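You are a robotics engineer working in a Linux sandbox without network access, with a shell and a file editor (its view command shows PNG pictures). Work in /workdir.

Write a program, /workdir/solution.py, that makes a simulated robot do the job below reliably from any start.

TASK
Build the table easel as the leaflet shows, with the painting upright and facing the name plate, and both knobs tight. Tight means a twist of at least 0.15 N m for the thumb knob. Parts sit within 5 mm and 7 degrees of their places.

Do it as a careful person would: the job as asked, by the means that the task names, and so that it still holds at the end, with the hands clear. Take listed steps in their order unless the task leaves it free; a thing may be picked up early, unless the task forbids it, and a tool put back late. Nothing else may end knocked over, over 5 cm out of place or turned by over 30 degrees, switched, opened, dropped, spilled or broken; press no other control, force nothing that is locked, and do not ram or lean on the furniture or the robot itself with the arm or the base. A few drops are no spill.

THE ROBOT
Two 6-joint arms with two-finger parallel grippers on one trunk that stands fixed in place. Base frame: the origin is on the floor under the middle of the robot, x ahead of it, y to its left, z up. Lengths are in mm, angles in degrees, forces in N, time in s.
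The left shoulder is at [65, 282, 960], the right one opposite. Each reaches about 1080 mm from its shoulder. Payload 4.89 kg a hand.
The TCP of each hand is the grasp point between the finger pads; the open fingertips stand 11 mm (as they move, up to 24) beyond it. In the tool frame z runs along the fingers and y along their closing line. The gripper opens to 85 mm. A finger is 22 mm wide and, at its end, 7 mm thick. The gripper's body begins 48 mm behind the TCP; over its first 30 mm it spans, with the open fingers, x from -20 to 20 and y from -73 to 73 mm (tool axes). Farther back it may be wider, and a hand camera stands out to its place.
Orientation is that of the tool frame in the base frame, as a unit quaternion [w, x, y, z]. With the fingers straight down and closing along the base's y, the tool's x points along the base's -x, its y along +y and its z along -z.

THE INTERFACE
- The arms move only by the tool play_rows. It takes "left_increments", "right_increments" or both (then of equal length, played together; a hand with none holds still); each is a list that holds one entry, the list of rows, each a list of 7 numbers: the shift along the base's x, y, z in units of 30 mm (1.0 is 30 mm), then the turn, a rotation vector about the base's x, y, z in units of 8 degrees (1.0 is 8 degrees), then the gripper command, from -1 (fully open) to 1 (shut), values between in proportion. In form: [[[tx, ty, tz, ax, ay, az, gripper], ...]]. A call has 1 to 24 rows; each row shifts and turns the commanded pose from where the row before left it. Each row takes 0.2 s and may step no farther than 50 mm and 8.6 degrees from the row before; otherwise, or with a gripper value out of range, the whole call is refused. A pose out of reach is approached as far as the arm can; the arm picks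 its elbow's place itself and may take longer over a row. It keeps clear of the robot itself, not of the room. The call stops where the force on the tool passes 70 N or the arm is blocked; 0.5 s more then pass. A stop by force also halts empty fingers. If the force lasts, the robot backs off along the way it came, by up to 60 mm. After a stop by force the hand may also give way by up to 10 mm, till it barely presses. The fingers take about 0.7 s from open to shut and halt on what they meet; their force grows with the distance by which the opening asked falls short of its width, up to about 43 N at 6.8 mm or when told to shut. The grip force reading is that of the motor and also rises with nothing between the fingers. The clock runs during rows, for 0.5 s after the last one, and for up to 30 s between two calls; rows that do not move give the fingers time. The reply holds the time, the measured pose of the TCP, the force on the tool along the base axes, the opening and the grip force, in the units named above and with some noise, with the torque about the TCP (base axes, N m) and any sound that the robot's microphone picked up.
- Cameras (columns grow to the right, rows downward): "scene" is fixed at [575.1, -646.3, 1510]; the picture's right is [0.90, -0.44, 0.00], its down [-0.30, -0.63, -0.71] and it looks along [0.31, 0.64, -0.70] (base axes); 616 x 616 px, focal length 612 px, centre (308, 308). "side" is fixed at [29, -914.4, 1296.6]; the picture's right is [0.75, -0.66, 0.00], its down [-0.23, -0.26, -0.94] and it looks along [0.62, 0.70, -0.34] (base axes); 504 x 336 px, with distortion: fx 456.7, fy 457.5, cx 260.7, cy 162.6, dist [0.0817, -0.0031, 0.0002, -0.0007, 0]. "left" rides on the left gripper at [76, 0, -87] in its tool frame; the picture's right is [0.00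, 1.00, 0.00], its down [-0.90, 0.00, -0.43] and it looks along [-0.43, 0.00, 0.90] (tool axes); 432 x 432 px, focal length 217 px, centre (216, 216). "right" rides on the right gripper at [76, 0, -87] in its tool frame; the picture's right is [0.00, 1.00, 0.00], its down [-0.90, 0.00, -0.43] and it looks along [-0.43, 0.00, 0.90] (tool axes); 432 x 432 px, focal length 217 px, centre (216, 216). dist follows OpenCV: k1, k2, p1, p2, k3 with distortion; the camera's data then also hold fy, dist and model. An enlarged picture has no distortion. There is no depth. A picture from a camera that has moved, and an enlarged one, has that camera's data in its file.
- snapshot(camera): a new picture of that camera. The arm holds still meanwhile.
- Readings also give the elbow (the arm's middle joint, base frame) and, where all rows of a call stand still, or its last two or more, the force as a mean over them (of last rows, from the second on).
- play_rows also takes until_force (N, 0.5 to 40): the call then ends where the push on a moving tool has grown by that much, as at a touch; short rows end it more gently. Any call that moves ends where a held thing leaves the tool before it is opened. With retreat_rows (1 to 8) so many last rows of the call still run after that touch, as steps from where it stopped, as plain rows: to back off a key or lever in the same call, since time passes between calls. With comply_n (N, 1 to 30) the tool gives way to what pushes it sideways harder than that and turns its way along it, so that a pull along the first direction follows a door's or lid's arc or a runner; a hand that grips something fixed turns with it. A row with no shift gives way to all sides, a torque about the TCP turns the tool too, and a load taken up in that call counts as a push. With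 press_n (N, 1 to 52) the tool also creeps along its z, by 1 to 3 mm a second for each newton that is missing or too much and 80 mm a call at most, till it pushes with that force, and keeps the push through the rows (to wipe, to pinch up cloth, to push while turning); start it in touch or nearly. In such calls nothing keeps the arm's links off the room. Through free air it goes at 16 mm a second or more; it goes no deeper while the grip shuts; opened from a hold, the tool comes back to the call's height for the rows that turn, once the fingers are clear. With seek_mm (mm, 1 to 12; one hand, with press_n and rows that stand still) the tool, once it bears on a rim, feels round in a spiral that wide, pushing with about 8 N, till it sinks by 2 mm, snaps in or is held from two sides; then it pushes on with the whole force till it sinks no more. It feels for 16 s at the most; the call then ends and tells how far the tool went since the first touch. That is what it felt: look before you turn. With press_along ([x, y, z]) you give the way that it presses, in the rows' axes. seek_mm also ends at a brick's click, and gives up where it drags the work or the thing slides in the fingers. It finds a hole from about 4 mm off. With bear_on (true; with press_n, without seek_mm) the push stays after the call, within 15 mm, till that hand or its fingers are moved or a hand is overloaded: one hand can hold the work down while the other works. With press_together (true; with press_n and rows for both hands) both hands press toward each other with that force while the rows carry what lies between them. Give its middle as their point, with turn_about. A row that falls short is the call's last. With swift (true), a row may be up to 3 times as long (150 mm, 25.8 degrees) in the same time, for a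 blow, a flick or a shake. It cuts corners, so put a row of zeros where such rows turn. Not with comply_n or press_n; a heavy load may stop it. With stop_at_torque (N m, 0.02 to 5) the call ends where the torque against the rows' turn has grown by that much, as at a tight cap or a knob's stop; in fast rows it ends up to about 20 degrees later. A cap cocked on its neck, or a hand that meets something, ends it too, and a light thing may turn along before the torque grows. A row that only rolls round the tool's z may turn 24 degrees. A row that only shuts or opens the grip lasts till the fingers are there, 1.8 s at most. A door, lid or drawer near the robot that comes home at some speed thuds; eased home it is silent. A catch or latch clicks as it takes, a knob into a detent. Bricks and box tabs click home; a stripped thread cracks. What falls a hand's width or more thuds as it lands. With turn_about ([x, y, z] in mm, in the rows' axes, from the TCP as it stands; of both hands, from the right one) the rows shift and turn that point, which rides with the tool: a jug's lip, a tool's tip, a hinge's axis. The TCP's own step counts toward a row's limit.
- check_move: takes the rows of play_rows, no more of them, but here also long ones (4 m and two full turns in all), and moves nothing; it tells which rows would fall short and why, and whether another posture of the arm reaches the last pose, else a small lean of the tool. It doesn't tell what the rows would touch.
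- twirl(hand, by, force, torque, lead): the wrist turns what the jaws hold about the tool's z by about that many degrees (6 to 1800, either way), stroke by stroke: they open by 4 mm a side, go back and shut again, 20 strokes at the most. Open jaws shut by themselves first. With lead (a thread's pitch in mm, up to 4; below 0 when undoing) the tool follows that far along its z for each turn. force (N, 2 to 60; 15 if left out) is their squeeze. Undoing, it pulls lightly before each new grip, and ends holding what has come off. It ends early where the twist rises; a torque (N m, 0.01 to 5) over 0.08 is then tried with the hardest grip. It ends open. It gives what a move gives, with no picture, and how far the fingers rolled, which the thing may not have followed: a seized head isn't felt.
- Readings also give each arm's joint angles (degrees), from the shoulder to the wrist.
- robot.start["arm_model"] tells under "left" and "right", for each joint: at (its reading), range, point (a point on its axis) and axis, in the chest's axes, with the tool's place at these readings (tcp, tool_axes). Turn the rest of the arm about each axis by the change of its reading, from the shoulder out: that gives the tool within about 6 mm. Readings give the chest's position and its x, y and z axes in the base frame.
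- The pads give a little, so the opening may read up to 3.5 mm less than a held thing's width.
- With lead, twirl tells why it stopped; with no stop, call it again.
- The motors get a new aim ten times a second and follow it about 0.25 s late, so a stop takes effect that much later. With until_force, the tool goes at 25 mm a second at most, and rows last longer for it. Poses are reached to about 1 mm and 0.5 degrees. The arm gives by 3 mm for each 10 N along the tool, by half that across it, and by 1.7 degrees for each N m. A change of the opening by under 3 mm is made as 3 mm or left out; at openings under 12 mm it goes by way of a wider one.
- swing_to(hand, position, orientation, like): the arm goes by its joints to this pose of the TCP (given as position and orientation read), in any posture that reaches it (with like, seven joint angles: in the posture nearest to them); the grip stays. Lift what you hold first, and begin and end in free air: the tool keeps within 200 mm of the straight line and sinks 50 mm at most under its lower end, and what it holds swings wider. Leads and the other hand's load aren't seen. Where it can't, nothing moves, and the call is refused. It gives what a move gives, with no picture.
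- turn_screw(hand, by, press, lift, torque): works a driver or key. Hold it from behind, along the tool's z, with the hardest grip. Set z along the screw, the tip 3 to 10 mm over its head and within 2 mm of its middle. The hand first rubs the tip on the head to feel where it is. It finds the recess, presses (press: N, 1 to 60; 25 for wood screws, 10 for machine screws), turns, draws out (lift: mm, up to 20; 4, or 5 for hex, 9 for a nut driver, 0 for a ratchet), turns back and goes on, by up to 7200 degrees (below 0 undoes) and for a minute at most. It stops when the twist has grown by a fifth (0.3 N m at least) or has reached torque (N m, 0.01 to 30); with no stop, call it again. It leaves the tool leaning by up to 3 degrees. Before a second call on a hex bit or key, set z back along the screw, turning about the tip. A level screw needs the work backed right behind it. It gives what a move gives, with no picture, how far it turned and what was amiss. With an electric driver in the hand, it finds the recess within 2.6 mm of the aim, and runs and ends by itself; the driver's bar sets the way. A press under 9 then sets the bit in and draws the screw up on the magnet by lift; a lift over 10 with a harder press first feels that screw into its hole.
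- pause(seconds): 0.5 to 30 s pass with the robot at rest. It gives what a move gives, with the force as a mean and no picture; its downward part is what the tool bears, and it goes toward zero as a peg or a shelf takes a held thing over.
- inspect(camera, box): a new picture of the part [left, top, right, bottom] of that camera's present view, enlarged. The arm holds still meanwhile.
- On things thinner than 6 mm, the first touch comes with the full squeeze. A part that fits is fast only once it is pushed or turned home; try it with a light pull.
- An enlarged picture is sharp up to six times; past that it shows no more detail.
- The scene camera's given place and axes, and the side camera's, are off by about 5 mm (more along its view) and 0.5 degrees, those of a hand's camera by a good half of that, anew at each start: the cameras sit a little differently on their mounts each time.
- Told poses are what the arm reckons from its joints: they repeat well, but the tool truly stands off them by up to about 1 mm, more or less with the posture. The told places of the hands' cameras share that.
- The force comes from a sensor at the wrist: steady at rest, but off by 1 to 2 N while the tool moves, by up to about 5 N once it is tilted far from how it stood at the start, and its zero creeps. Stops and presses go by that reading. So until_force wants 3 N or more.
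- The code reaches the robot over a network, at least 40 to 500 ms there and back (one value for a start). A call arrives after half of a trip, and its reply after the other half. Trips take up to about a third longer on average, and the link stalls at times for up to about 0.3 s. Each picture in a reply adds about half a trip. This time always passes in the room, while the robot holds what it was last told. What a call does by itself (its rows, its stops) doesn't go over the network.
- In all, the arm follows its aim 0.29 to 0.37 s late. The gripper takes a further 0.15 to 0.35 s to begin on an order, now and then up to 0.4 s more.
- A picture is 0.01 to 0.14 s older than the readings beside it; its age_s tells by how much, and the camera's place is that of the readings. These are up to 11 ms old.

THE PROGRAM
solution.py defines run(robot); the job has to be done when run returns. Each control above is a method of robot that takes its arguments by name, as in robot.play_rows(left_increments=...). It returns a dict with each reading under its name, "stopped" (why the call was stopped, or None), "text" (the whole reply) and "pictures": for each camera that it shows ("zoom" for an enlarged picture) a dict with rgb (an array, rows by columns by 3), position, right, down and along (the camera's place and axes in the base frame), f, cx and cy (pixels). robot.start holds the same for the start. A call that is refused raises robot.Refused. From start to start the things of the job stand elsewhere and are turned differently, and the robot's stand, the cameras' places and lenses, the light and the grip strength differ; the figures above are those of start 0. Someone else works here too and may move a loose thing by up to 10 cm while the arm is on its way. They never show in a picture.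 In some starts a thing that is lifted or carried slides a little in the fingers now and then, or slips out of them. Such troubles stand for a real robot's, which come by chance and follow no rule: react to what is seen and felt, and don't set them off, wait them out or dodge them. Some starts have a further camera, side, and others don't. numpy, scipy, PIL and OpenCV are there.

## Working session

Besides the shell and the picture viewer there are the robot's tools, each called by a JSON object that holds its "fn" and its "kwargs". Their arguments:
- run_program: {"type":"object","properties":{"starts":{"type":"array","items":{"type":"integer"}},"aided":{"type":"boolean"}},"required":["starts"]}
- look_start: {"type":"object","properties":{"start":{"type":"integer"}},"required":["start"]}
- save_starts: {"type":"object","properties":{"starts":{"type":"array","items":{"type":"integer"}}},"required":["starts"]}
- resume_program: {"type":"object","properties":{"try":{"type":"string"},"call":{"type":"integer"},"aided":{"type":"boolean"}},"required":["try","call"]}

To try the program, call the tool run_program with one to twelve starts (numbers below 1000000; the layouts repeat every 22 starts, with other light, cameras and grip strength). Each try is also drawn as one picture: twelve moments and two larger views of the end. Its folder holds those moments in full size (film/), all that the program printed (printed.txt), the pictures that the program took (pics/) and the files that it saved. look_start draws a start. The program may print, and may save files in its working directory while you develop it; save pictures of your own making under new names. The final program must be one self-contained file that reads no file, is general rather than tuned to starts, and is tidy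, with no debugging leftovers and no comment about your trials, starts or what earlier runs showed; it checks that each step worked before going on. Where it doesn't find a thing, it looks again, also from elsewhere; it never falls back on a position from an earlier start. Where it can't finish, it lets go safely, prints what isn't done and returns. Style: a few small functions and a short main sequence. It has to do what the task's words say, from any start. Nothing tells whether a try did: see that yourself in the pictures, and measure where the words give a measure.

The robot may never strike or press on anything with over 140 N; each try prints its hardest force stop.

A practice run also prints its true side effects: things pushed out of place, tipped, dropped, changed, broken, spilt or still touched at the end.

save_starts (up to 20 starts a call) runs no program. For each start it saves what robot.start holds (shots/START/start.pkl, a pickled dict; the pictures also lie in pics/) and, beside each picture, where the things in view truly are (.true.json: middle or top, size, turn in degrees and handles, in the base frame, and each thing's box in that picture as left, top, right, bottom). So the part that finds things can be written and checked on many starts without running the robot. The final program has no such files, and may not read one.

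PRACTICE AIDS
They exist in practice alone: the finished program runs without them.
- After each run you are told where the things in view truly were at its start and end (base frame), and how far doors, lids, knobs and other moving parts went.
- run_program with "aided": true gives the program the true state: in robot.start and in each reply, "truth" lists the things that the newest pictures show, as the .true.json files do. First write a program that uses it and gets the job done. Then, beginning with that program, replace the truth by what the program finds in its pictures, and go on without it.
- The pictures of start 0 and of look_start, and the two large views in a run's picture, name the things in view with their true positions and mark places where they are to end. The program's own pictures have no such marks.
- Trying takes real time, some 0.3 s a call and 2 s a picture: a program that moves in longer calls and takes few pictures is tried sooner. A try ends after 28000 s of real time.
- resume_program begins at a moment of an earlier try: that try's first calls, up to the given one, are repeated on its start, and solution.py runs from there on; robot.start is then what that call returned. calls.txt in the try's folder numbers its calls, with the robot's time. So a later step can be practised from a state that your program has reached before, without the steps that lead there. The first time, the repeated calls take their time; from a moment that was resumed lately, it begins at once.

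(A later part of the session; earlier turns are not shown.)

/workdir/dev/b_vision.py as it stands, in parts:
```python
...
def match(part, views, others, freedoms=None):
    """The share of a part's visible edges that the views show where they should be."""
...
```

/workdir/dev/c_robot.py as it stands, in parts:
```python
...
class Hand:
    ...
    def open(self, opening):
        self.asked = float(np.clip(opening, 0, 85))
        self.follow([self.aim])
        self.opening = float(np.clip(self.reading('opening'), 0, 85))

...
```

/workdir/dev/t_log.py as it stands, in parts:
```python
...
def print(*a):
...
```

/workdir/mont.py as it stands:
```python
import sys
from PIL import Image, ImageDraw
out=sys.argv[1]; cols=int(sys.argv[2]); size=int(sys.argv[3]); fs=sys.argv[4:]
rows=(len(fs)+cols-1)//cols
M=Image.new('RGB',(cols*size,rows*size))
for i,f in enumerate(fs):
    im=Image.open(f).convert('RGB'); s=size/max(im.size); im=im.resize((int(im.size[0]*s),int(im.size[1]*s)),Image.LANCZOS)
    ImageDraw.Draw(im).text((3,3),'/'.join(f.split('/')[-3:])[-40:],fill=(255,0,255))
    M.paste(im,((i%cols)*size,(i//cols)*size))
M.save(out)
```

```bash
cd /workdir && sed -n 232,302p runs/037_start165/log.txt | cut -c1-175 | grep -v "off aim"; echo ...; sed -n 524,575p runs/037_start165/log.txt | cut -c1-175 | grep -v "off aim"; echo; sed -n 651,720p runs/037_start165/log.txt | cut -c1-175 | grep -v "off aim"
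```

```text
   peck above seat 10.6
    fit#80 [350] t=650 check_hold bar q=0.98 moved [ 0.01 -0.01  0.01] [ 0.01  0.   -0.04] err [-0.38  1.42  0.22] yaw -117.9/-118.0 z[885.0, 906.0]
   shortfall 14.3
      [353] stop: stopped in row 5 (left hand): the force on the tool changed by as much F [-1.4, -0.7, 0.4] M [-0.04, -0.11, 0.03] op 27.9
   peck above seat 10.9
    fit#81 [354] t=655 check_hold bar q=0.97 moved [ 0.01 -0.    0.02] [ 0.02  0.01 -0.01] err [-0.36  1.04  0.36] yaw -117.6/-118.0 z[885.0, 907.0]
   shortfall 14.6
      [357] stop: stopped in row 5 (left hand): the force on the tool changed by as much F [-1.3, -0.7, 0.8] M [-0.08, -0.14, 0.03] op 27.9
   peck above seat 10.8
    fit#82 [358] t=659 check_hold bar q=0.97 moved [-0.03  0.01 -0.01] [ 0.    0.01 -0.02] err [0.02 1.03 0.02] yaw -117.2/-117.0 z[885.0, 907.0]
   shortfall 14.2
      [361] stop: stopped in row 5 (left hand): the force on the tool changed by as much F [-2.4, -2.7, -0.6] M [0.01, -0.11, 0.02] op 27.9
   peck above seat 10.9
    fit#83 [362] t=664 check_hold bar q=0.95 moved [ 0.01  0.   -0.03] [-0.03  0.    0.04] err [ 0.06  0.89 -0.07] yaw -117.4/-117.0 z[885.0, 907.0]
   shortfall 13.9
      [365] stop: stopped in row 5 (left hand): the force on the tool changed by as much F [-2.0, -2.4, -0.5] M [-0.06, -0.17, 0.07] op 27.9
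   peck above seat 10.7
    fit#84 [366] t=669 check_hold bar q=0.96 moved [ 0.02 -0.    0.02] [ 0.01 -0.   -0.04] err [0.01 1.8  0.25] yaw -117.8/-118.0 z[885.0, 906.0]
   shortfall 14.1
    fit#85 [370] t=675 sight_bearer post q=0.92 moved [-2.91 -2.77  0.27] [-1.47  0.57 -0.34] err [0.28 1.94 0.23] yaw 62.2/-118.0 z[746.0, 932.0]
    fit#86 [372] t=677 sight_bearer post q=0.85 moved [-0.75 -3.26  0.37] [-1.65 -0.5  -0.45] err [-0.27  1.57  0.33] yaw 62.2/-118.0 z[746.0, 932.0]
    fit#87 [373] t=677 check_hold bar q=0.95 moved [0.1  0.01 0.11] [ 0.01 -0.02 -0.  ] err [-0.25  1.8   0.91] yaw -118.3/-118.0 z[994.0, 1010.0]
      [377] stop: stopped in row 16 (left hand): the force on the tool changed by as muc F [-0.9, -0.1, 0.1] M [-0.12, -0.11, 0.03] op 27.9
   peck above seat 11.2
    fit#88 [378] t=685 check_hold bar q=0.97 moved [-0.08  0.03  0.03] [ 0.06 -0.04  0.03] err [0.3  0.81 0.28] yaw -118.2/-118.0 z[885.0, 907.0]
   shortfall 14.6
      [381] stop: stopped in row 5 (left hand): the force on the tool changed by as much F [-1.2, -1.0, 0.1] M [-0.12, -0.11, 0.03] op 27.9
   peck above seat 11.0
    fit#89 [382] t=689 check_hold bar q=0.97 moved [-0.02 -0.    0.  ] [ 0.02 -0.   -0.01] err [-0.26  1.82  0.1 ] yaw -117.7/-118.0 z[885.0, 906.0]
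   shortfall 14.1
      [385] stop: stopped in row 5 (left hand): the force on the tool changed by as much F [-2.3, -3.0, -1.2] M [-0.14, -0.12, 0.03] op 27.9
   peck above seat 10.7
    fit#90 [386] t=694 check_hold bar q=0.97 moved [-0.02 -0.01  0.07] [ 0.06 -0.04 -0.08] err [-0.24  1.82 -0.33] yaw -117.5/-118.0 z[885.0, 906.0]
   shortfall 13.3
      [389] stop: stopped in row 4 (left hand): the force on the tool changed by as much F [-1.7, -1.7, 0.0] M [0.02, -0.1, -0.01] op 27.9
   peck above seat 10.6
    fit#91 [390] t=699 check_hold bar q=0.97 moved [ 0.02 -0.   -0.  ] [-0.01 -0.01  0.04] err [ 0.07  1.44 -0.35] yaw -117.6/-118.0 z[885.0, 906.0]
   shortfall 13.0
      [393] stop: stopped in row 5 (left hand): the force on the tool changed by as much F [-1.3, -1.4, 0.1] M [-0.08, -0.11, 0.01] op 27.9
   peck above seat 10.5
    fit#92 [394] t=703 check_hold bar q=0.96 moved [-0.03 -0.02 -0.01] [ 0.01 -0.01 -0.02] err [ 0.16  1.67 -0.02] yaw -117.9/-118.0 z[885.0, 906.0]
   shortfall 14.0
      [397] stop: stopped in row 4 (left hand): the force on the tool changed by as much F [-3.1, -3.1, -0.8] M [-0.06, -0.13, 0.11] op 27.9
   peck above seat 10.9
    fit#93 [398] t=708 check_hold bar q=0.96 moved [-0.02 -0.   -0.06] [-0.03  0.    0.05] err [-0.09  0.73 -0.41] yaw -118.6/-119.0 z[885.0, 906.0]
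   shortfall 13.0
      [401] stop: stopped in row 4 (left hand): the force on the tool changed by as much F [-1.9, -2.6, -2.9] M [-0.22, -0.07, 0.13] op 27.9
   peck above seat 10.5
    fit#94 [402] t=712 check_hold bar q=0.92 moved [-0.04 -0.01  0.02] [ 0.04 -0.02 -0.04] err [ 0.12  1.71 -0.46] yaw -119.5/-120.0 z[885.0, 906.0]
   shortfall 12.8
Trying again: the bar does not go in.
...
== state lost154 call 676 t 1261.6 real 43
  stock [(np.float64(5.7), 'painting'), (np.float64(3.4), 'post 2'), (np.float64(2.9), 'post 1'), (np.float64(2.3), 'ledge')] 16 table [ 580.   -555.   1022.66  695.  ]
  find#155 [699] far bar at [741. 342.] -> tilt 0 q 0.83 err [-0.5  0.9  0. ] true ([740.0, 341.0, 748.0], 0, 740.0) cpu 35
  find#156 [708] near bar at [740. 342.] -> tilt 0 q 0.69 err [-0.4  0.4  0. ] true ([740.0, 341.0, 748.0], 0, 740.0) cpu 42
  pick bar left lean 0 w 28 cost 0.0 at [739.62 341.44 740.  ] 174
    fit#157 [711] t=1397 locate bar q=0.99 moved [0.16 0.04 0.23] [-0.02 -0.26 -0.01] err [-0.26  0.49  0.23] yaw 174.2/174.0 z[740.0, 756.0]
    fit#158 [713] t=1399 take bar q=1.00 moved [ 1.04 -0.21  0.19] [ 0.02  0.15 -0.02] err [0.8  0.27 0.42] yaw 174.2/174.0 z[740.0, 756.0]
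    fit#159 [720] t=1410 sight_bearer post q=0.64 moved [ 2.28  1.19 -0.21] [-1.21 -1.62 -1.96] err [-0.92  0.56 -0.27] yaw 59.4/-119.0 z[746.0, 933.0]
    fit#160 [722] t=1412 sight_bearer post q=0.63 moved [-3.03  5.17  0.91] [-0.44  0.91  0.  ] err [-2.39  2.71  0.9 ] yaw 61.4/-119.0 z[746.0, 933.0]
    fit#161 [723] t=1412 check_hold bar q=0.96 moved [ 0.01 -0.01 -0.01] [ 0.   -0.   -0.07] err [-0.66  0.94  1.54] yaw -118.5/-118.0 z[951.0, 968.0]
      [727] stop: stopped in row 16 (left hand): the force on the tool changed by as muc F [0.2, -0.1, 2.0] M [-0.04, -0.03, -0.02] op 27.9
   peck above seat 11.0
    fit#162 [728] t=1420 check_hold bar q=0.96 moved [-0.02 -0.01 -0.01] [ 0.02 -0.01 -0.02] err [-0.13  1.33  0.56] yaw -118.6/-119.0 z[885.0, 906.0]
   shortfall 14.2
      [731] stop: stopped in row 5 (left hand): the force on the tool changed by as much F [-0.4, -0.8, 1.6] M [-0.09, -0.07, 0.0] op 27.9
   peck above seat 11.2
    fit#163 [732] t=1425 check_hold bar q=0.95 moved [0.06 0.02 0.03] [-0.12  0.02  0.06] err [-0.4   0.62  0.62] yaw -118.9/-119.0 z[886.0, 906.0]
   shortfall 14.2
      [735] stop: stopped in row 6 (left hand): the force on the tool changed by as much F [-0.8, -1.6, -0.9] M [-0.11, -0.03, 0.03] op 27.9
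   peck above seat 5.1
    fit#164 [736] t=1430 check_hold bar q=0.98 moved [-0.03  0.02 -0.03] [ 0.01 -0.02 -0.03] err [0.06 1.75 0.89] yaw -119.6/-120.0 z[875.0, 905.0]
   shortfall 12.7
      [739] stop: stopped in row 5 (left hand): the force on the tool changed by as much F [0.0, 0.1, 0.6] M [-0.02, -0.05, 0.0] op 27.9
   peck above seat 0.6
    fit#165 [740] t=1436 check_hold bar q=0.92 moved [ 0.02 -0.02  0.01] [-0.    0.    0.01] err [-0.96 -1.05  1.38] yaw -119.7/-120.0 z[877.0, 893.0]
   shortfall 2.5
    fit#166 [744] t=1441 locate bar q=0.87 moved [ 1.39 -1.73  0.22] [ 0.07 -0.06 -0.99] err [-0.51  1.45  0.22] yaw -119.8/-120.0 z[877.0, 893.0]
== state bar call 744 t 1440.9 real 48
  pick rail right lean 0 w 26 cost 0.0 at [ 740.41 -264.15  739.78] 65
    fit#167 [747] t=1448 locate rail q=0.90 moved [ 0.69  0.51 -0.23] [ 0.18 -0.09  0.02] err [ 1.13  0.32 -0.45] yaw 65.3/65.0 z[740.0, 752.0]
    fit#168 [749] t=1450 take rail q=0.89 moved [ 0.    0.01 -0.24] [ 0.11 -0.08 -0.06] err [ 1.13  0.32 -0.69] yaw 65.2/65.0 z[740.0, 752.0]
    fit#169 [755] t=1462 sight_bearer post q=0.91 moved [ 4.88 -4.48  0.27] [-0.52  0.24  1.12] err [ 1.3  -0.49  0.26] yaw 60.6/-119.0 z[746.0, 932.0]
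    fit#170 [757] t=1464 sight_bearer post q=0.85 moved [ 1.06 -4.89  0.51] [-0.71 -0.53 -0.7 ] err [0.98 0.54 0.5 ] yaw 60.7/-119.0 z[746.0, 932.0]
    fit#171 [758] t=1464 check_hold rail q=0.91 moved [ 0.03 -0.   -0.1 ] [-0.1   0.05 -0.07] err [ 0.49 -0.18 -0.15] yaw 61.7/62.0 z[954.0, 967.0]
      [762] stop: stopped in row 8 (right hand): the force on the tool changed by as muc F [-0.7, 0.4, 1.2] M [-0.06, -0.12, 0.03] op 26.0

  find#195 [903] near crest at [968. 335.] -> tilt 0 q 0.66 err [-0.8  0.2  1.2] true ([969.0, 335.0, 787.0], 0, 757.0) cpu 22
  pick crest left lean 40 w 12 cost 4.0 at [968.16 335.2  757.68] 64
    fit#196 [905] t=2101 locate crest q=0.74 moved [0.81 0.76 0.01] [-0.02 -0.04 -0.06] err [-0.06  0.97  1.25] yaw 63.6/-116.0 z[757.0, 818.0]
    fit#197 [907] t=2103 take crest q=0.63 moved [-1.96 -2.12  0.17] [-0.09 -0.18 -0.13] err [-2.12 -1.1   1.42] yaw 63.5/-116.0 z[757.0, 818.0]
    fit#198 [914] t=2113 sight_bearer rail q=0.96 moved [ 1.51 -1.03  0.29] [ 0.17 -0.03  0.54] err [-0.36  0.53  0.29] yaw 61.1/61.0 z[912.0, 924.0]
    fit#199 [915] t=2113 check_hold crest q=0.83 moved [-0.11  0.05 -0.03] [-0.2   0.2   0.16] err [-0.06  0.47  0.7 ] yaw 60.7/-119.0 z[938.0, 1000.0]
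      [919] stop: stopped in row 5 (left hand): the force on the tool changed by as much F [-0.2, -0.4, 2.6] M [-0.14, 0.05, 0.02] op 12.1
   peck above seat -0.0
    fit#200 [920] t=2120 check_hold crest q=0.84 moved [-0.04  0.19  0.  ] [ 0.27 -0.04  0.15] err [-0.6   1.08  1.35] yaw 61.3/-119.0 z[915.0, 976.0]
   shortfall 1.0
    fit#201 [924] t=2126 locate crest q=0.81 moved [-0.13  0.42  0.12] [-0.22 -0.39 -1.13] err [0.31 2.08 0.67] yaw 60.0/-119.0 z[915.0, 976.0]
== state crest call 924 t 2125.8 real 68
  pick plate right lean 15 w 70 cost 1.5 at [ 852.93 -204.55  747.7 ] -103
    fit#202 [927] t=2134 locate plate q=0.90 moved [ 0.04 -0.3  -0.27] [ 0.03 -0.02  0.1 ] err [-0.15  0.16 -0.58] yaw -102.6/-103.0 z[748.0, 782.0]
    fit#203 [929] t=2136 take plate q=0.94 moved [ 0.39 -0.06 -0.08] [-0.01  0.21  0.11] err [ 0.3   0.11 -0.66] yaw -102.5/-103.0 z[748.0, 782.0]
    fit#204 [937] t=2152 sight_bearer base q=0.72 moved [ 1.03  1.73 -0.37] [ 0.12 -0.02  0.01] err [ 1.29  1.98 -0.37] yaw 60.6/61.0 z[740.0, 770.0]
    fit#205 [938] t=2152 check_hold plate q=0.93 moved [ 0.02  0.05 -0.02] [-0.03 -0.01 -0.06] err [ 0.26  1.73 -0.97] yaw 60.6/60.0 z[833.0, 868.0]
      [942] stop: stopped in row 4 (right hand): the force on the tool changed by as muc F [-0.4, -0.3, -0.1] M [0.03, 0.0, 0.02] op 70.1
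   peck above seat 9.7
    fit#206 [943] t=2159 check_hold plate q=0.97 moved [-0.01 -0.05  0.02] [-0.06  0.07 -0.04] err [ 0.77  1.16 -0.51] yaw 60.5/60.0 z[770.0, 804.0]
   shortfall 10.0
      [946] stop: stopped in row 4 (right hand): the force on the tool changed by as muc F [-0.7, -0.4, -0.7] M [0.06, -0.08, -0.01] op 70.1
   peck above seat 9.4
    fit#207 [947] t=2164 check_hold plate q=0.95 moved [-0.02  0.23 -0.04] [ 0.48 -0.1   0.31] err [ 0.78  1.35 -1.06] yaw 60.8/61.0 z[769.0, 804.0]
   shortfall 9.9
      [950] stop: stopped in row 5 (right hand): the force on the tool changed by as muc F [-0.6, -0.5, -0.6] M [0.07, -0.07, 0.02] op 70.1
   peck above seat 9.7
    fit#208 [951] t=2169 check_hold plate q=0.97 moved [-0.07 -0.1   0.01] [-0.24  0.16 -0.27] err [ 0.27  1.84 -0.28] yaw 60.5/61.0 z[770.0, 804.0]
   shortfall 10.2
      [954] stop: stopped in row 4 (right hand): the force on the tool changed by as muc F [-0.7, -0.2, -1.0] M [0.04, -0.08, -0.02] op 70.1
   peck above seat 11.3
    fit#209 [955] t=2174 check_hold plate q=0.96 moved [ 0.37  0.17 -0.02] [ 0.29 -1.    0.37] err [ 0.05  1.64 -0.62] yaw 60.9/61.0 z[769.0, 805.0]
   shortfall 10.7
      [958] stop: stopped in row 3 (right hand): the force on the tool changed by as muc F [-1.2, -0.7, -0.7] M [0.12, -0.03, -0.02] op 70.1
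   peck above seat 9.7
    fit#210 [959] t=2180 check_hold plate q=0.96 moved [ 0.   -0.04  0.04] [0.01 0.08 0.14] err [ 0.39  1.02 -0.77] yaw 61.1/61.0 z[769.0, 804.0]
   shortfall 9.9
    fit#211 [963] t=2184 sight_bearer base q=0.78 moved [-0.08  0.04 -0.14] [ 0.15 -0.08  0.  ] err [ 1.19  2.01 -0.14] yaw 60.6/61.0 z[740.0, 770.0]
    fit#212 [964] t=2184 check_hold plate q=0.93 moved [ 0.01 -0.    0.  ] [-0.03  0.01 -0.04] err [ 0.81  1.87 -1.13] yaw 60.7/60.0 z[832.0, 867.0]
      [968] stop: stopped in row 4 (right hand): the force on the tool changed by as muc F [-0.6, -0.5, -0.6] M [0.06, -0.05, 0.0] op 70.1
   peck above seat 9.4
    fit#213 [969] t=2191 check_hold plate q=0.96 moved [-0.08 -0.1  -0.01] [-0.25  0.13 -0.17] err [ 0.15  1.32 -0.86] yaw 60.6/61.0 z[770.0, 804.0]
   shortfall 9.4
      [972] stop: stopped in row 3 (right hand): the force on the tool changed by as muc F [-0.6, -0.3, -0.6] M [0.06, -0.12, -0.02] op 70.1
   peck above seat 9.8
    fit#214 [973] t=2196 check_hold plate q=0.95 moved [ 0.02 -0.03  0.03] [-0.02  0.04  0.07] err [ 0.51  1.59 -0.49] yaw 60.6/61.0 z[770.0, 804.0]
   shortfall 9.8
      [976] stop: stopped in row 5 (right hand): the force on the tool changed by as muc F [-1.1, -0.2, -0.1] M [0.03, -0.13, 0.01] op 70.1
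   peck above seat 9.3
    fit#215 [977] t=2201 check_hold plate q=0.97 moved [-0.09 -0.2   0.06] [-0.36  0.36 -0.22] err [ 0.35  1.53 -0.48] yaw 60.4/61.0 z[770.0, 804.0]
   shortfall 9.8
      [980] stop: stopped in row 4 (right hand): the force on the tool changed by as muc F [-0.9, -0.4, -0.1] M [0.12, -0.11, -0.02] op 70.1
   peck above seat 9.3
    fit#216 [981] t=2206 check_hold plate q=0.96 moved [ 0.04 -0.02  0.09] [0.06 0.16 0.18] err [ 0.5   1.68 -0.68] yaw 60.9/61.0 z[769.0, 804.0]
   shortfall 9.8
      [984] stop: stopped in row 4 (right hand): the force on the tool changed by as muc F [-0.8, -0.8, -1.0] M [0.13, -0.05, -0.03] op 70.1
   peck above seat 8.6
    fit#217 [985] t=2212 check_hold plate q=0.97 moved [0.34 0.15 0.07] [ 0.24 -0.87  0.35] err [ 0.15  1.06 -0.87] yaw 61.3/61.0 z[769.0, 804.0]
   shortfall 10.0
      [988] stop: stopped in row 5 (right hand): the force on the tool changed by as muc F [-0.8, -0.8, 0.0] M [0.1, -0.13, -0.03] op 70.1
   peck above seat 9.5
```

```bash
cd /workdir && grep -h "Trying" runs/037_start1*/log.txt | sort | uniq -c; python - <<'EOF'
import glob,re,collections,numpy as np
Q=collections.defaultdict(list)
for f in glob.glob('/workdir/runs/03[2-7]_*/log.txt'):
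    for l in open(f):
        m=re.match(r'\s+fit#\d+ \[\d+\] t=\d+ (\w+) (.+?) q=(\S+) .* err \[(.*?)\]',l)
        if m:
            e=np.array(m[4].split(),float)
            Q[m[1],m[2]].append((float(m[3]),np.linalg.norm(e)))
for k,v in sorted(Q.items()):
    v=np.array(v); good=v[v[:,1]<4,0]; bad=v[v[:,1]>=4,0]
    print(k,len(good),'good q pct',np.percentile(good,[0,2,10,50]).round(2) if len(good) else '', 'bad',np.sort(bad)[::-1][:8])
EOF
```

```text
      3 Trying again: the bar does not go in.
      1 Trying again: the bar is not where it was.
      3 Trying again: the base did not follow the hand.
      1 Trying again: the collar is not where it was.
      2 Trying again: the crest is not in its seat.
      4 Trying again: the crest is not where it was.
      2 Trying again: the fingers missed the base.
      1 Trying again: the knob is not where it was.
      1 Trying again: the ledge slipped in the fingers.
      3 Trying again: the plate does not go in.
      2 Trying again: the plate is not in its seat.
      1 Trying again: the plate is out of reach.
      2 Trying again: the plate slipped in the fingers.
('check_hold', 'bar') 117 good q pct [0.84 0.88 0.93 0.97] bad [0.94]
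('check_hold', 'collar') 97 good q pct [0.67 0.68 0.7  0.75] bad []
('check_hold', 'crest') 74 good q pct [0.61 0.67 0.72 0.78] bad []
('check_hold', 'knob') 43 good q pct [0.34 0.41 0.53 0.91] bad []
('check_hold', 'ledge') 67 good q pct [0.86 0.88 0.94 0.98] bad []
('check_hold', 'painting') 81 good q pct [0.82 0.84 0.9  0.97] bad [0.98 0.95 0.93 0.93 0.92 0.92 0.91 0.89]
('check_hold', 'plate') 396 good q pct [0.57 0.81 0.89 0.93] bad [0.9  0.81 0.8  0.8  0.8  0.78 0.78 0.78]
('check_hold', 'post') 139 good q pct [0.73 0.77 0.81 0.88] bad [0.7  0.69]
('check_hold', 'rail') 44 good q pct [0.72 0.76 0.84 0.89] bad []
('locate', 'bar') 67 good q pct [0.85 0.86 0.93 0.98] bad []
('locate', 'base') 71 good q pct [0.7  0.72 0.78 0.85] bad [0.34 0.31 0.31 0.3  0.29 0.28 0.25 0.23]
('locate', 'collar') 99 good q pct [0.64 0.64 0.67 0.83] bad []
('locate', 'crest') 36 good q pct [0.44 0.45 0.48 0.57] bad [0.41 0.4  0.4  0.39 0.35 0.34 0.33 0.33]
('locate', 'knob') 60 good q pct [0.7  0.81 0.88 0.97] bad []
('locate', 'ledge') 69 good q pct [0.76 0.86 0.93 0.98] bad []
('locate', 'painting') 73 good q pct [0.68 0.75 0.85 0.96] bad [0.9  0.9  0.89 0.79]
('locate', 'plate') 39 good q pct [0.71 0.73 0.78 0.89] bad [0.53 0.37 0.33]
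('locate', 'post') 123 good q pct [0.8  0.81 0.84 0.88] bad [0.79]
('locate', 'rail') 41 good q pct [0.75 0.8  0.83 0.88] bad []
('sight_bearer', 'base') 114 good q pct [0.63 0.69 0.74 0.84] bad [0.59]
('sight_bearer', 'ledge') 29 good q pct [0.77 0.81 0.88 0.94] bad []
('sight_bearer', 'panel block') 5 good q pct [0.82 0.82 0.83 0.93] bad []
('sight_bearer', 'post') 231 good q pct [0.36 0.63 0.76 0.86] bad [0.73 0.45 0.15]
('sight_bearer', 'rail') 57 good q pct [0.58 0.64 0.72 0.8 ] bad [0.73 0.65 0.48 0.47]
('slide', 'bar') 0 good q pct  bad [0.55 0.54]
('slide', 'painting') 34 good q pct [0.76 0.79 0.83 0.92] bad [0.73 0.73 0.65 0.6  0.53 0.52 0.4  0.27]
('take', 'bar') 41 good q pct [0.84 0.84 0.97 1.  ] bad [0.27 0.22]
('take', 'base') 39 good q pct [0.79 0.81 0.84 0.91] bad []
('take', 'collar') 51 good q pct [0.9  0.91 0.92 0.97] bad [0.2]
('take', 'crest') 21 good q pct [0.52 0.54 0.59 0.67] bad [0.65]
('take', 'knob') 35 good q pct [0.79 0.82 0.86 0.92] bad [0.28]
('take', 'ledge') 44 good q pct [0.9  0.9  0.94 0.99] bad [0.26 0.14]
('take', 'painting') 40 good q pct [0.75 0.78 0.84 0.92] bad [0.97 0.9  0.88]
('take', 'plate') 28 good q pct [0.82 0.86 0.9  0.94] bad []
('take', 'post') 62 good q pct [0.77 0.78 0.82 0.87] bad []
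('take', 'rail') 22 good q pct [0.8  0.8  0.84 0.9 ] bad []
```

```bash
cd /workdir && python mont.py /tmp/m.png 4 480 runs/037_start165/f080_bar.jpg runs/037_start165/f083_bar.jpg runs/037_start165/f164_bar.jpg runs/037_start165/f096_lost.jpg runs/037_start165/f186_crest.jpg runs/037_start165/f187_crest.jpg runs/037_start165/f191_crest.jpg runs/037_start165/f196_crest.jpg; sed -n 205,232p runs/037_start165/log.txt | cut -c1-175; grep -B8 "crest is not in its\|crest is not where" runs/037_start16[0-46-9]/log.txt runs/037_start17*/log.txt | cut -c14-200 | grep "fit#\|Trying"
```

```text
   peck above seat 11.1
    fit#73 [326] t=620 check_hold bar q=0.97 moved [0.01 0.03 0.06] [-0.02  0.03  0.12] err [-0.62  0.77  0.74] yaw -118.2/-118.0 z[885.0, 906.0]
   shortfall 14.5
      [328] off aim [ 0.95 -1.58  0.09] [-0.18 -0.17 -0.48] rest 2 {} F [-1.4, -1.9, -1.5]
      [329] stop: stopped in row 5 (left hand): the force on the tool changed by as much F [-1.0, -1.7, 0.1] M [-0.01, -0.07, 0.05] op 27.9
      [329] off aim [ 1.27 -1.78 -0.01] [-0.24 -0.45  0.06] rest 0 {'until_force': 8} F [-1.0, -1.7, 0.1]
   peck above seat 10.7
    fit#74 [330] t=625 check_hold bar q=0.94 moved [-0.02  0.01  0.07] [ 0.03 -0.01 -0.11] err [-0.41  1.35  0.32] yaw -118.2/-118.0 z[885.0, 907.0]
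   shortfall 14.6
      [332] off aim [ 1.45 -0.61 -0.14] [-0.3  -0.08  0.45] rest 2 {} F [-0.8, -0.1, -0.8]
    fit#75 [334] t=631 sight_bearer post q=0.91 moved [-1.68 -2.86  0.69] [-1.19  1.02 -0.49] err [-0.04  1.82  0.66] yaw 62.5/-117.0 z[746.0, 932.0]
    fit#76 [336] t=634 sight_bearer post q=0.89 moved [-2.22 -1.72  0.35] [-1.37  0.25 -0.31] err [-0.06  1.41  0.33] yaw 62.7/-117.0 z[746.0, 932.0]
    fit#77 [337] t=634 check_hold bar q=0.96 moved [ 0.02 -0.02  0.1 ] [ 0.07 -0.04 -0.02] err [0.17 1.48 0.52] yaw -117.1/-117.0 z[993.0, 1010.0]
      [340] off aim [ 0.11 -0.45 -0.04] [ 0.36  0.11 -0.27] rest 2 {} F [-0.7, -0.1, -1.0]
      [341] stop: stopped in row 16 (left hand): the force on the tool changed by as muc F [-0.6, -0.5, 0.7] M [0.0, -0.06, 0.01] op 27.9
      [341] off aim [ 0.98 -1.24  0.01] [ 0.38 -0.15 -0.25] rest 0 {'until_force': 8} F [-0.6, -0.5, 0.7]
   peck above seat 10.9
    fit#78 [342] t=642 check_hold bar q=0.97 moved [-0.03  0.01 -0.01] [ 0.01  0.01 -0.02] err [0.23 1.24 1.2 ] yaw -118.5/-118.0 z[884.0, 907.0]
   shortfall 14.3
      [345] stop: stopped in row 4 (left hand): the force on the tool changed by as much F [-1.3, -1.0, 0.6] M [0.02, -0.14, 0.02] op 27.9
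      [345] off aim [ 0.52 -1.43 -0.  ] [ 0.03 -0.22  0.11] rest 0 {'until_force': 8} F [-1.3, -1.0, 0.6]
   peck above seat 10.7
    fit#79 [346] t=646 check_hold bar q=0.97 moved [-0.01 -0.   -0.  ] [0.01 0.   0.01] err [-0.51  0.98  0.04] yaw -118.4/-118.0 z[885.0, 906.0]
   shortfall 14.1
      [348] off aim [ 0.11 -1.49 -0.4 ] [0.16 0.32 0.05] rest 2 {} F [-2.3, -3.4, -0.7]
      [349] stop: stopped in row 5 (left hand): the force on the tool changed by as much F [-1.9, -1.7, 0.4] M [-0.07, -0.16, 0.08] op 27.9
      [349] off aim [ 0.32 -2.09 -0.  ] [-0.14 -0.21  0.6 ] rest 0 {'until_force': 8} F [-1.9, -1.7, 0.4]
   peck above seat 10.6
t164/log.txt-    fit#84 [385] t=1228 locate knob q=0.80 moved [-0.44 -3.42  0.13] [-0.05 -0.02 -0.93] err [-0.1  -0.01  0.13] yaw -5.0/10.0 z[924.0, 944.0]
t164/log.txt-    fit#85 [388] t=1236 locate crest q=0.41 moved [ 1.13  6.59 -0.03] [-0.02 -0.04 -0.09] err [-65.46  28.97  41.52] yaw -109.8/-109.0 z[739.0, 753.0]
t164/log.txt-    fit#86 [390] t=1238 locate crest q=0.40 moved [ 4.86  3.49 -0.24] [-0.01 -0.   -5.18] err [-61.7   25.87  41.31] yaw -114.9/-109.0 z[739.0, 753.0]
t164/log.txt:Trying again: the crest is not where it was.
t167/log.txt-    fit#76 [315] t=954 sight_bearer rail q=0.80 moved [ 2.15  1.39 -0.28] [ 0.03  0.05 -0.01] err [ 0.63  0.69 -0.28] yaw 117.2/-63.0 z[912.0, 924.0]
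t167/log.txt-    fit#77 [316] t=954 check_hold crest q=0.80 moved [-0.11 -0.03 -0.  ] [ 0.04  0.05 -0.01] err [ 0.29  0.92 -0.36] yaw -62.7/118.0 z[946.0, 1007.0]
t167/log.txt-    fit#78 [321] t=963 check_hold crest q=0.75 moved [ 0.02  0.01 -0.07] [ 0.16  0.02 -0.02] err [0.03 0.81 0.3 ] yaw -63.1/117.0 z[914.0, 978.0]
t167/log.txt-    fit#79 [325] t=970 locate crest q=0.34 moved [ 5.69  2.25 -0.04] [ 0.08 -0.14 -0.65] err [5.24 2.89 0.52] yaw -63.5/117.0 z[915.0, 976.0]
t167/log.txt-    fit#80 [327] t=972 locate crest q=0.33 moved [ 6.    1.95 -0.15] [ 0.    0.01 -1.45] err [5.63 2.64 0.41] yaw -64.3/117.0 z[915.0, 976.0]
t167/log.txt:Trying again: the crest is not in its seat.
t168/log.txt-    fit#71 [281] t=796 locate knob q=0.90 moved [4.49 0.03 0.42] [ 0.1  -0.02 -8.51] err [ 0.4  -2.32  0.42] yaw 80.0/35.0 z[924.0, 944.0]
t168/log.txt-    fit#72 [284] t=805 locate crest q=0.57 moved [1.41 1.14 0.02] [-0.06 -0.44 -3.64] err [0.64 0.57 1.2 ] yaw -101.7/-98.0 z[757.0, 818.0]
t168/log.txt-    fit#73 [286] t=807 take crest q=0.52 moved [-0.11  0.13 -0.04] [ 0.   -0.03 -0.01] err [0.52 0.7  1.16] yaw -101.7/-98.0 z[757.0, 818.0]
t168/log.txt:Trying again: the crest is not where it was.
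t169/log.txt-    fit#72 [280] t=806 sight_bearer rail q=0.84 moved [ 0.92  0.05 -0.58] [ 0.13 -0.17 -0.24] err [ 0.54 -0.41 -0.58] yaw 170.6/-9.0 z[912.0, 924.0]
t169/log.txt-    fit#73 [281] t=806 check_hold crest q=0.83 moved [-0.03 -0.1  -0.07] [-0.01  0.15  0.05] err [ 0.09 -0.46 -0.25] yaw -8.7/171.0 z[946.0, 1007.0]
t169/log.txt-    fit#74 [286] t=814 check_hold crest q=0.84 moved [-0.02 -0.11 -0.01] [-0.09  0.03 -0.01] err [-0.2  -0.69  0.05] yaw -9.2/171.0 z[914.0, 977.0]
t169/log.txt-    fit#75 [290] t=819 locate crest q=0.35 moved [ 1.14  5.8  -0.02] [ 0.03 -0.   -2.06] err [0.68 5.37 0.53] yaw -11.4/171.0 z[915.0, 976.0]
t169/log.txt-    fit#76 [292] t=821 locate crest q=0.48 moved [ 0.63  1.12 -0.92] [-0.19  0.03  0.  ] err [ 0.19  0.82 -0.37] yaw -9.4/171.0 z[915.0, 976.0]
t169/log.txt:Trying again: the crest is not in its seat.
```

View /tmp/m.png

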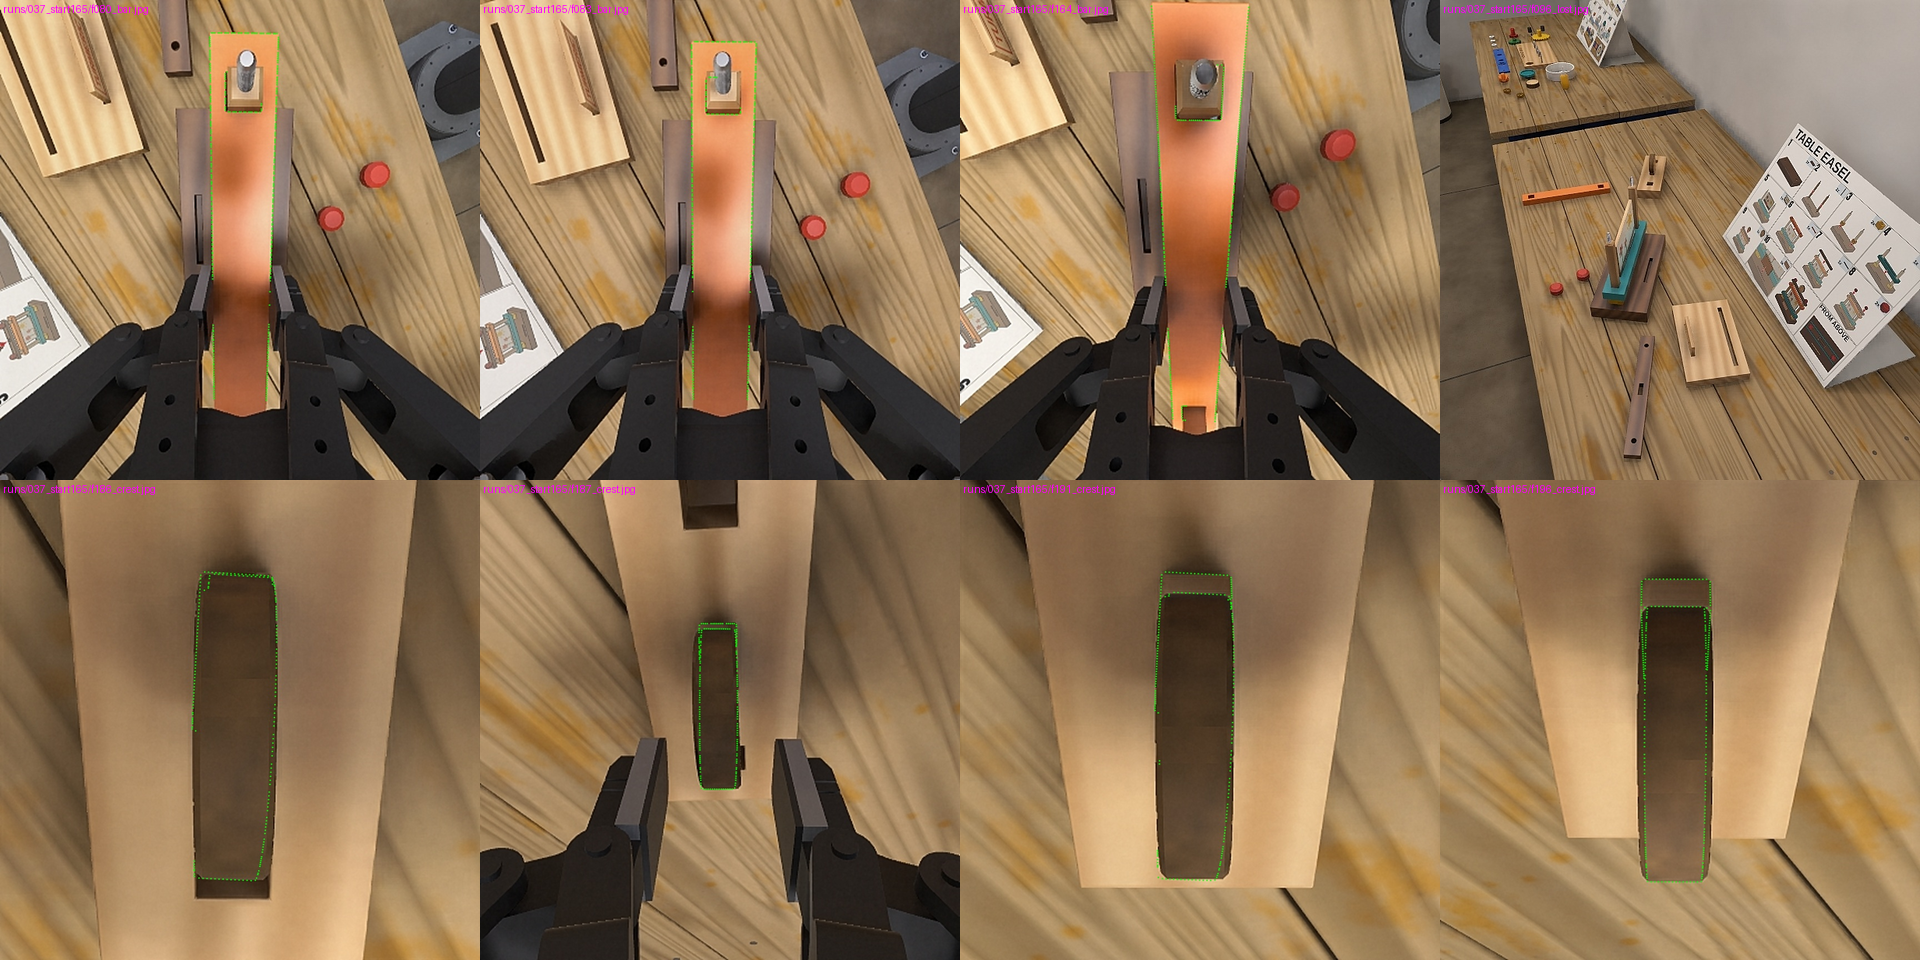

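```bash
cd /workdir/dev && sed -n 1,156p b_vision.py; cat o_refit.py | head -40
```

```text
# ---------------------------------------------------------------- fitting parts to pictures

class View:
    """A picture, its camera's pose, and the balls of the robot that may hide things in it."""

    def __init__(self, picture, eye, balls):
        self.rgb, self.eye, self.balls = picture['rgb'], eye, balls
        self.f, self.centre = picture['f'], np.array([picture['cx'], picture['cy']]) - 0.5

    @cached_property
    def image(self):
        return 16 * np.sqrt(self.rgb.astype(np.float32) + 8)

    def project(self, points):
        p = carry(inv(self.eye), points)
        return self.centre + self.f * p[..., :2] / np.maximum(p[..., 2:], 1)

    def sample(self, pixels):
        u, v = np.clip(pixels, -9, 9999).astype(np.float32).reshape(len(pixels), -1, 2).transpose(2, 0, 1)
        values = cv2.remap(self.image, u, v, cv2.INTER_LINEAR, borderMode=cv2.BORDER_REPLICATE)
        return values.reshape(*pixels.shape[:-1], 3)

    def shows(self, points, border=5):
        """Which points lie in the picture and not behind the robot."""
        pixels = self.project(points)
        inside = ((pixels > border) & (pixels < np.array(self.rgb.shape[1::-1]) - border)).all(1)
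        rays, balls = points[inside] - self.eye[:3, 3], self.balls[:, :3] - self.eye[:3, 3]
        along = np.clip(rays @ balls.T, 0, (rays ** 2).sum(1, keepdims=True)) / norm(rays, axis=1, keepdims=True)
        miss = (balls ** 2).sum(1) - 2 * along * (rays @ balls.T) / norm(rays, axis=1, keepdims=True) + along ** 2
        inside[inside] = (miss > (self.balls[:, 3] + 1) ** 2).all(1)
        return inside


def visible_edges(part, view, others):
    """Points, some 2 pixels apart, and directions of those edges of a part that the view shows."""
    samples, eye = EDGES[part.kind], view.eye[:3, 3]
    sight = carry(inv(part.T), eye) - samples[:, :3]
    one, two = ((samples[:, k:k + 3] * sight).sum(1) / norm(sight, axis=1) for k in (6, 9))
    samples = samples[(one * two < 0) | ((np.minimum(one, two) > 0.2) & (samples[:, 12] == 0))]
    points, directions = carry(part.T, samples[:, :3]), samples[:, 3:6] @ part.T[:3, :3].T
    run = np.cumsum(np.minimum(norm(view.project(points + directions) - view.project(points), axis=1), 2))
    seen = np.diff(run // 2, prepend=0) > 0
    seen[seen] = view.shows(points[seen])
    seen[seen] = ~Solids([part, *others]).hide(eye, points[seen])
    return points[seen], directions[seen]


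def edge_profiles(part, views, others, reach, most=800):
    """For visible edge points: pixels moved per unit twist, and the contrast across the edge."""
    gains, profiles = [np.zeros((0, 6))], [np.zeros((0, 2 * reach + 1))]
    edges = [visible_edges(part, view, others) for view in views]
    every = sum(len(points) for points, _ in edges) // most + 1
    for view, (points, directions) in zip(views, edges):
        points, directions = points[::every], directions[::every]
        if not len(points):
            continue
        pixels = view.project(points)
        along = view.project(points + directions) - pixels
        along /= norm(along, axis=1, keepdims=True) + 1e-9
        across = along[:, ::-1] * (1, -1)
        gain = np.stack([((view.project(points + 0.01 * e) - pixels) * across).sum(1) for e in (X, Y, Z)], 1) * 100
        grid = (pixels[:, None, None] + np.arange(-reach - 3, reach + 4)[:, None, None] * across[:, None, None]
                + np.arange(-2, 3)[:, None] * along[:, None, None])
        contrast = norm(gaussian_filter1d(view.sample(grid).mean(2), 1.0, axis=1, order=1), axis=2)[:, 3:-3]
        gains.append(np.c_[gain, np.cross(points, gain)])
        profiles.append(contrast)
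    return np.vstack(gains), np.vstack(profiles)


def edge_offsets(profiles, width):
    """Where the nearest clear edge lies in each profile (pixels), and how much it is trusted."""
    reach, rows = profiles.shape[1] // 2, np.arange(len(profiles))
    middle = profiles[:, 1:-1]
    peaks = middle * (middle >= profiles[:, :-2]) * (middle > profiles[:, 2:])
    best = (peaks * np.exp(-0.5 * (np.arange(1 - reach, reach) / width) ** 2)).argmax(1)
    a, b, c = (profiles[rows, best + k] for k in range(3))
    offsets = best + 1 - reach + np.clip(0.5 * (c - a) / (2 * b - a - c + 1e-6), -0.5, 0.5)
    clear = peaks[rows, best] ** 2 / (peaks[rows, best] ** 2 + 3.0 ** 2)
    return offsets, clear / (1 + (offsets / (0.6 * width)) ** 2) ** 2


def say(gains):
    """Each edge point's share in telling the freedoms apart: a few end points may outweigh a long side."""
    share = (gains @ inv(gains.T @ gains + 30 * np.eye(gains.shape[1])) * gains).sum(1)
    share = np.minimum(share, 15 * share.mean()) + 0.25 * share.mean()
    return share / share.sum()


def best_steps(part, views, others, freedoms):
    """Distinct moves within the freedoms, best first, that lay the most edge points on contrast."""
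    gains = edge_profiles(part, views, others, 1)[0] @ freedoms.T
    if len(gains) < 8:
        return
    reach = int(min(150, np.abs(gains).sum(1).max())) + 4
    chosen = np.searchsorted(np.cumsum(say(gains)), np.arange(0.5, 250) / 250)
    gains, profiles = gains[chosen], edge_profiles(part, views, others, reach)[1][chosen]
    spans, pitch = np.percentile(np.abs(gains), 90, axis=0), 1.5
    while np.prod(2 * (spans // pitch) + 1) > 12000:
        pitch *= 1.1
    slack = int(pitch * 0.5)
    support = maximum_filter1d(profiles / (profiles + 6.0), 2 * slack + 1, axis=1)
    support = gaussian_filter1d(support, 0.5 + slack / 2, axis=1)
    axes = [np.arange(-n, n + 1) / max(n, 1) for n in spans // pitch]
    grid = np.stack(np.meshgrid(*axes), -1).reshape(-1, len(axes))
    columns = np.clip(np.rint(grid @ gains.T).astype(int) + reach, 0, 2 * reach)
    score = support[np.arange(len(gains)), columns].mean(1) * (1 - 0.02 * (grid ** 2).sum(1))
    while score.max() > 0:
        best = score.argmax()
        yield grid[best]
        score[np.percentile(np.abs(columns - columns[best]), 85, axis=1) < 1.5 * pitch + 2] = 0


def match(part, views, others, freedoms=None):
    """The share of a part's visible edges that the views show where they should be."""
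    gains, profiles = edge_profiles(part, views, others, 9)
    if len(gains) < 8:
        return 0.0
    offsets, trust = edge_offsets(profiles, 1.5)
    weights = None if freedoms is None else say(gains @ freedoms.T)
    return np.average((trust > 0.12) / (1 + (offsets / 1.3) ** 6), weights=weights)


def fit(part, views, others, freedoms, tries=4, noise=2.0):
    """Moves a part onto its edges in the views, and gives its match there.

    freedoms are twists, each as large as its doubt; noise is the doubt of an edge point in pixels.
    """
    freedoms, best = np.array(freedoms), (0.0, 0.0, part.T)
    for moved in islice(best_steps(part, views, others, freedoms), tries):
        guess = Part(part.kind, flow(moved @ freedoms) @ part.T)
        moved = moved + 0.3 * next(best_steps(guess, views, others, 0.3 * freedoms), 0)
        for width in (4.0, 3.0, 2.0, 2.0, 1.5):
            guess.T = flow(moved @ freedoms) @ part.T
            gains, profiles = edge_profiles(guess, views, others, 9)
            offsets, trust = edge_offsets(profiles, width)
            gains = gains @ freedoms.T
            weighted = gains.T * trust / noise ** 2
            moved += np.linalg.solve(weighted @ gains + np.eye(len(moved)), weighted @ offsets - moved)
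        guess.T = flow(moved @ freedoms) @ part.T
        quality = match(guess, views, others, freedoms)
        best = max(best, (quality - 0.003 * moved @ moved, quality, guess.T), key=lambda option: option[0])
        if quality > 0.97:
            break
    _, quality, part.T = best
    return quality


def lying(part, mm=8.0, degrees=5.0, tilt=0.3, height=0.3):
    """Freedoms of a part that rests on something level: the doubts of place, turn, tilt and height."""
    foot = part.at()
    return [twist(mm * X), twist(mm * Y), twist(axis=degrees * Z, about=part.middle()), twist(height * Z),
            twist(axis=tilt * X, about=foot), twist(axis=tilt * Y, about=foot)]


from o_stats import *
def redo(d):
    views=[undump(v) for v in d['views']]; others=[Part(*o) for o in d['others']]; part=Part(d['kind'],d['before']); fr=d['freedoms']
    if d['caller']=='sight_bearer' and d['kind']=='post':
        top=part.at(z=175)
        fr=[twist(5 * X), twist(5 * Y), twist(axis=3 * Z, about=top), twist(0.7 * Z),twist(axis=1.5 * X, about=top), twist(axis=1.5 * Y, about=top)]
    if d['caller']=='sight_bearer' and d['kind']=='base':
        part.T=shift(*part.at()[:2],TABLE)@turn(heading(part.T)*Z)
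    if d['caller']=='check_hold':
        view=views[0]; y, pads = view.tool[:3, 1], carry(view.tool, (0, 0, 12)); x=np.cross(y,Z)
        fit(part,views,others,[twist(5*x),twist(14*Z),twist(axis=8*y,about=pads)])
        fr=[twist(2*x),twist(2*y),twist(2*Z),twist(axis=0.4 * x, about=pads),twist(axis=2 * y, about=pads), twist(axis=(3 if part.kind == 'knob' else 0.4) * Z, about=pads)]
    q=fit(part,views,others,fr)
    return q,part,views,others
if __name__=='__main__':
    G=collections.defaultdict(list); t=time.time(); bad=[]
    for d in load(sys.argv[1]):
        if d['caller'] in sys.argv[2].split(',') and d['truth'] and norm(err(d,d['before']))<16 and (d['truth'].get('tilt') or 0)<10:
            railed=any(k=='rail' and T[2,3]>900 for k,T in d['others']) and d['kind']=='post'
            q,part,views,others=redo(d); e=err(d,part.T)
            G[d['caller'],d['kind']+'+'*railed].append((q,norm(e[:2]),abs(e[2])))
            if not railed and (q<0.55 or norm(e[:2])>2.8 or abs(e[2])>2.2): bad.append((d['run'],d['n'],d['kind'],round(q,2),e.round(1),round(d['q'],2),err(d,d['after']).round(1)))
    for k in sorted(G):
        a=np.array(G[k]); print('%-13s %-9s n=%3d q'%(*k,len(a)),np.percentile(a[:,0],(0,10,50)),'xy',np.percentile(a[:,1],(50,90,100)),'z',np.percentile(a[:,2],(50,90,100)))
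    for b in bad: print(*b)
    print(time.time()-t)
```

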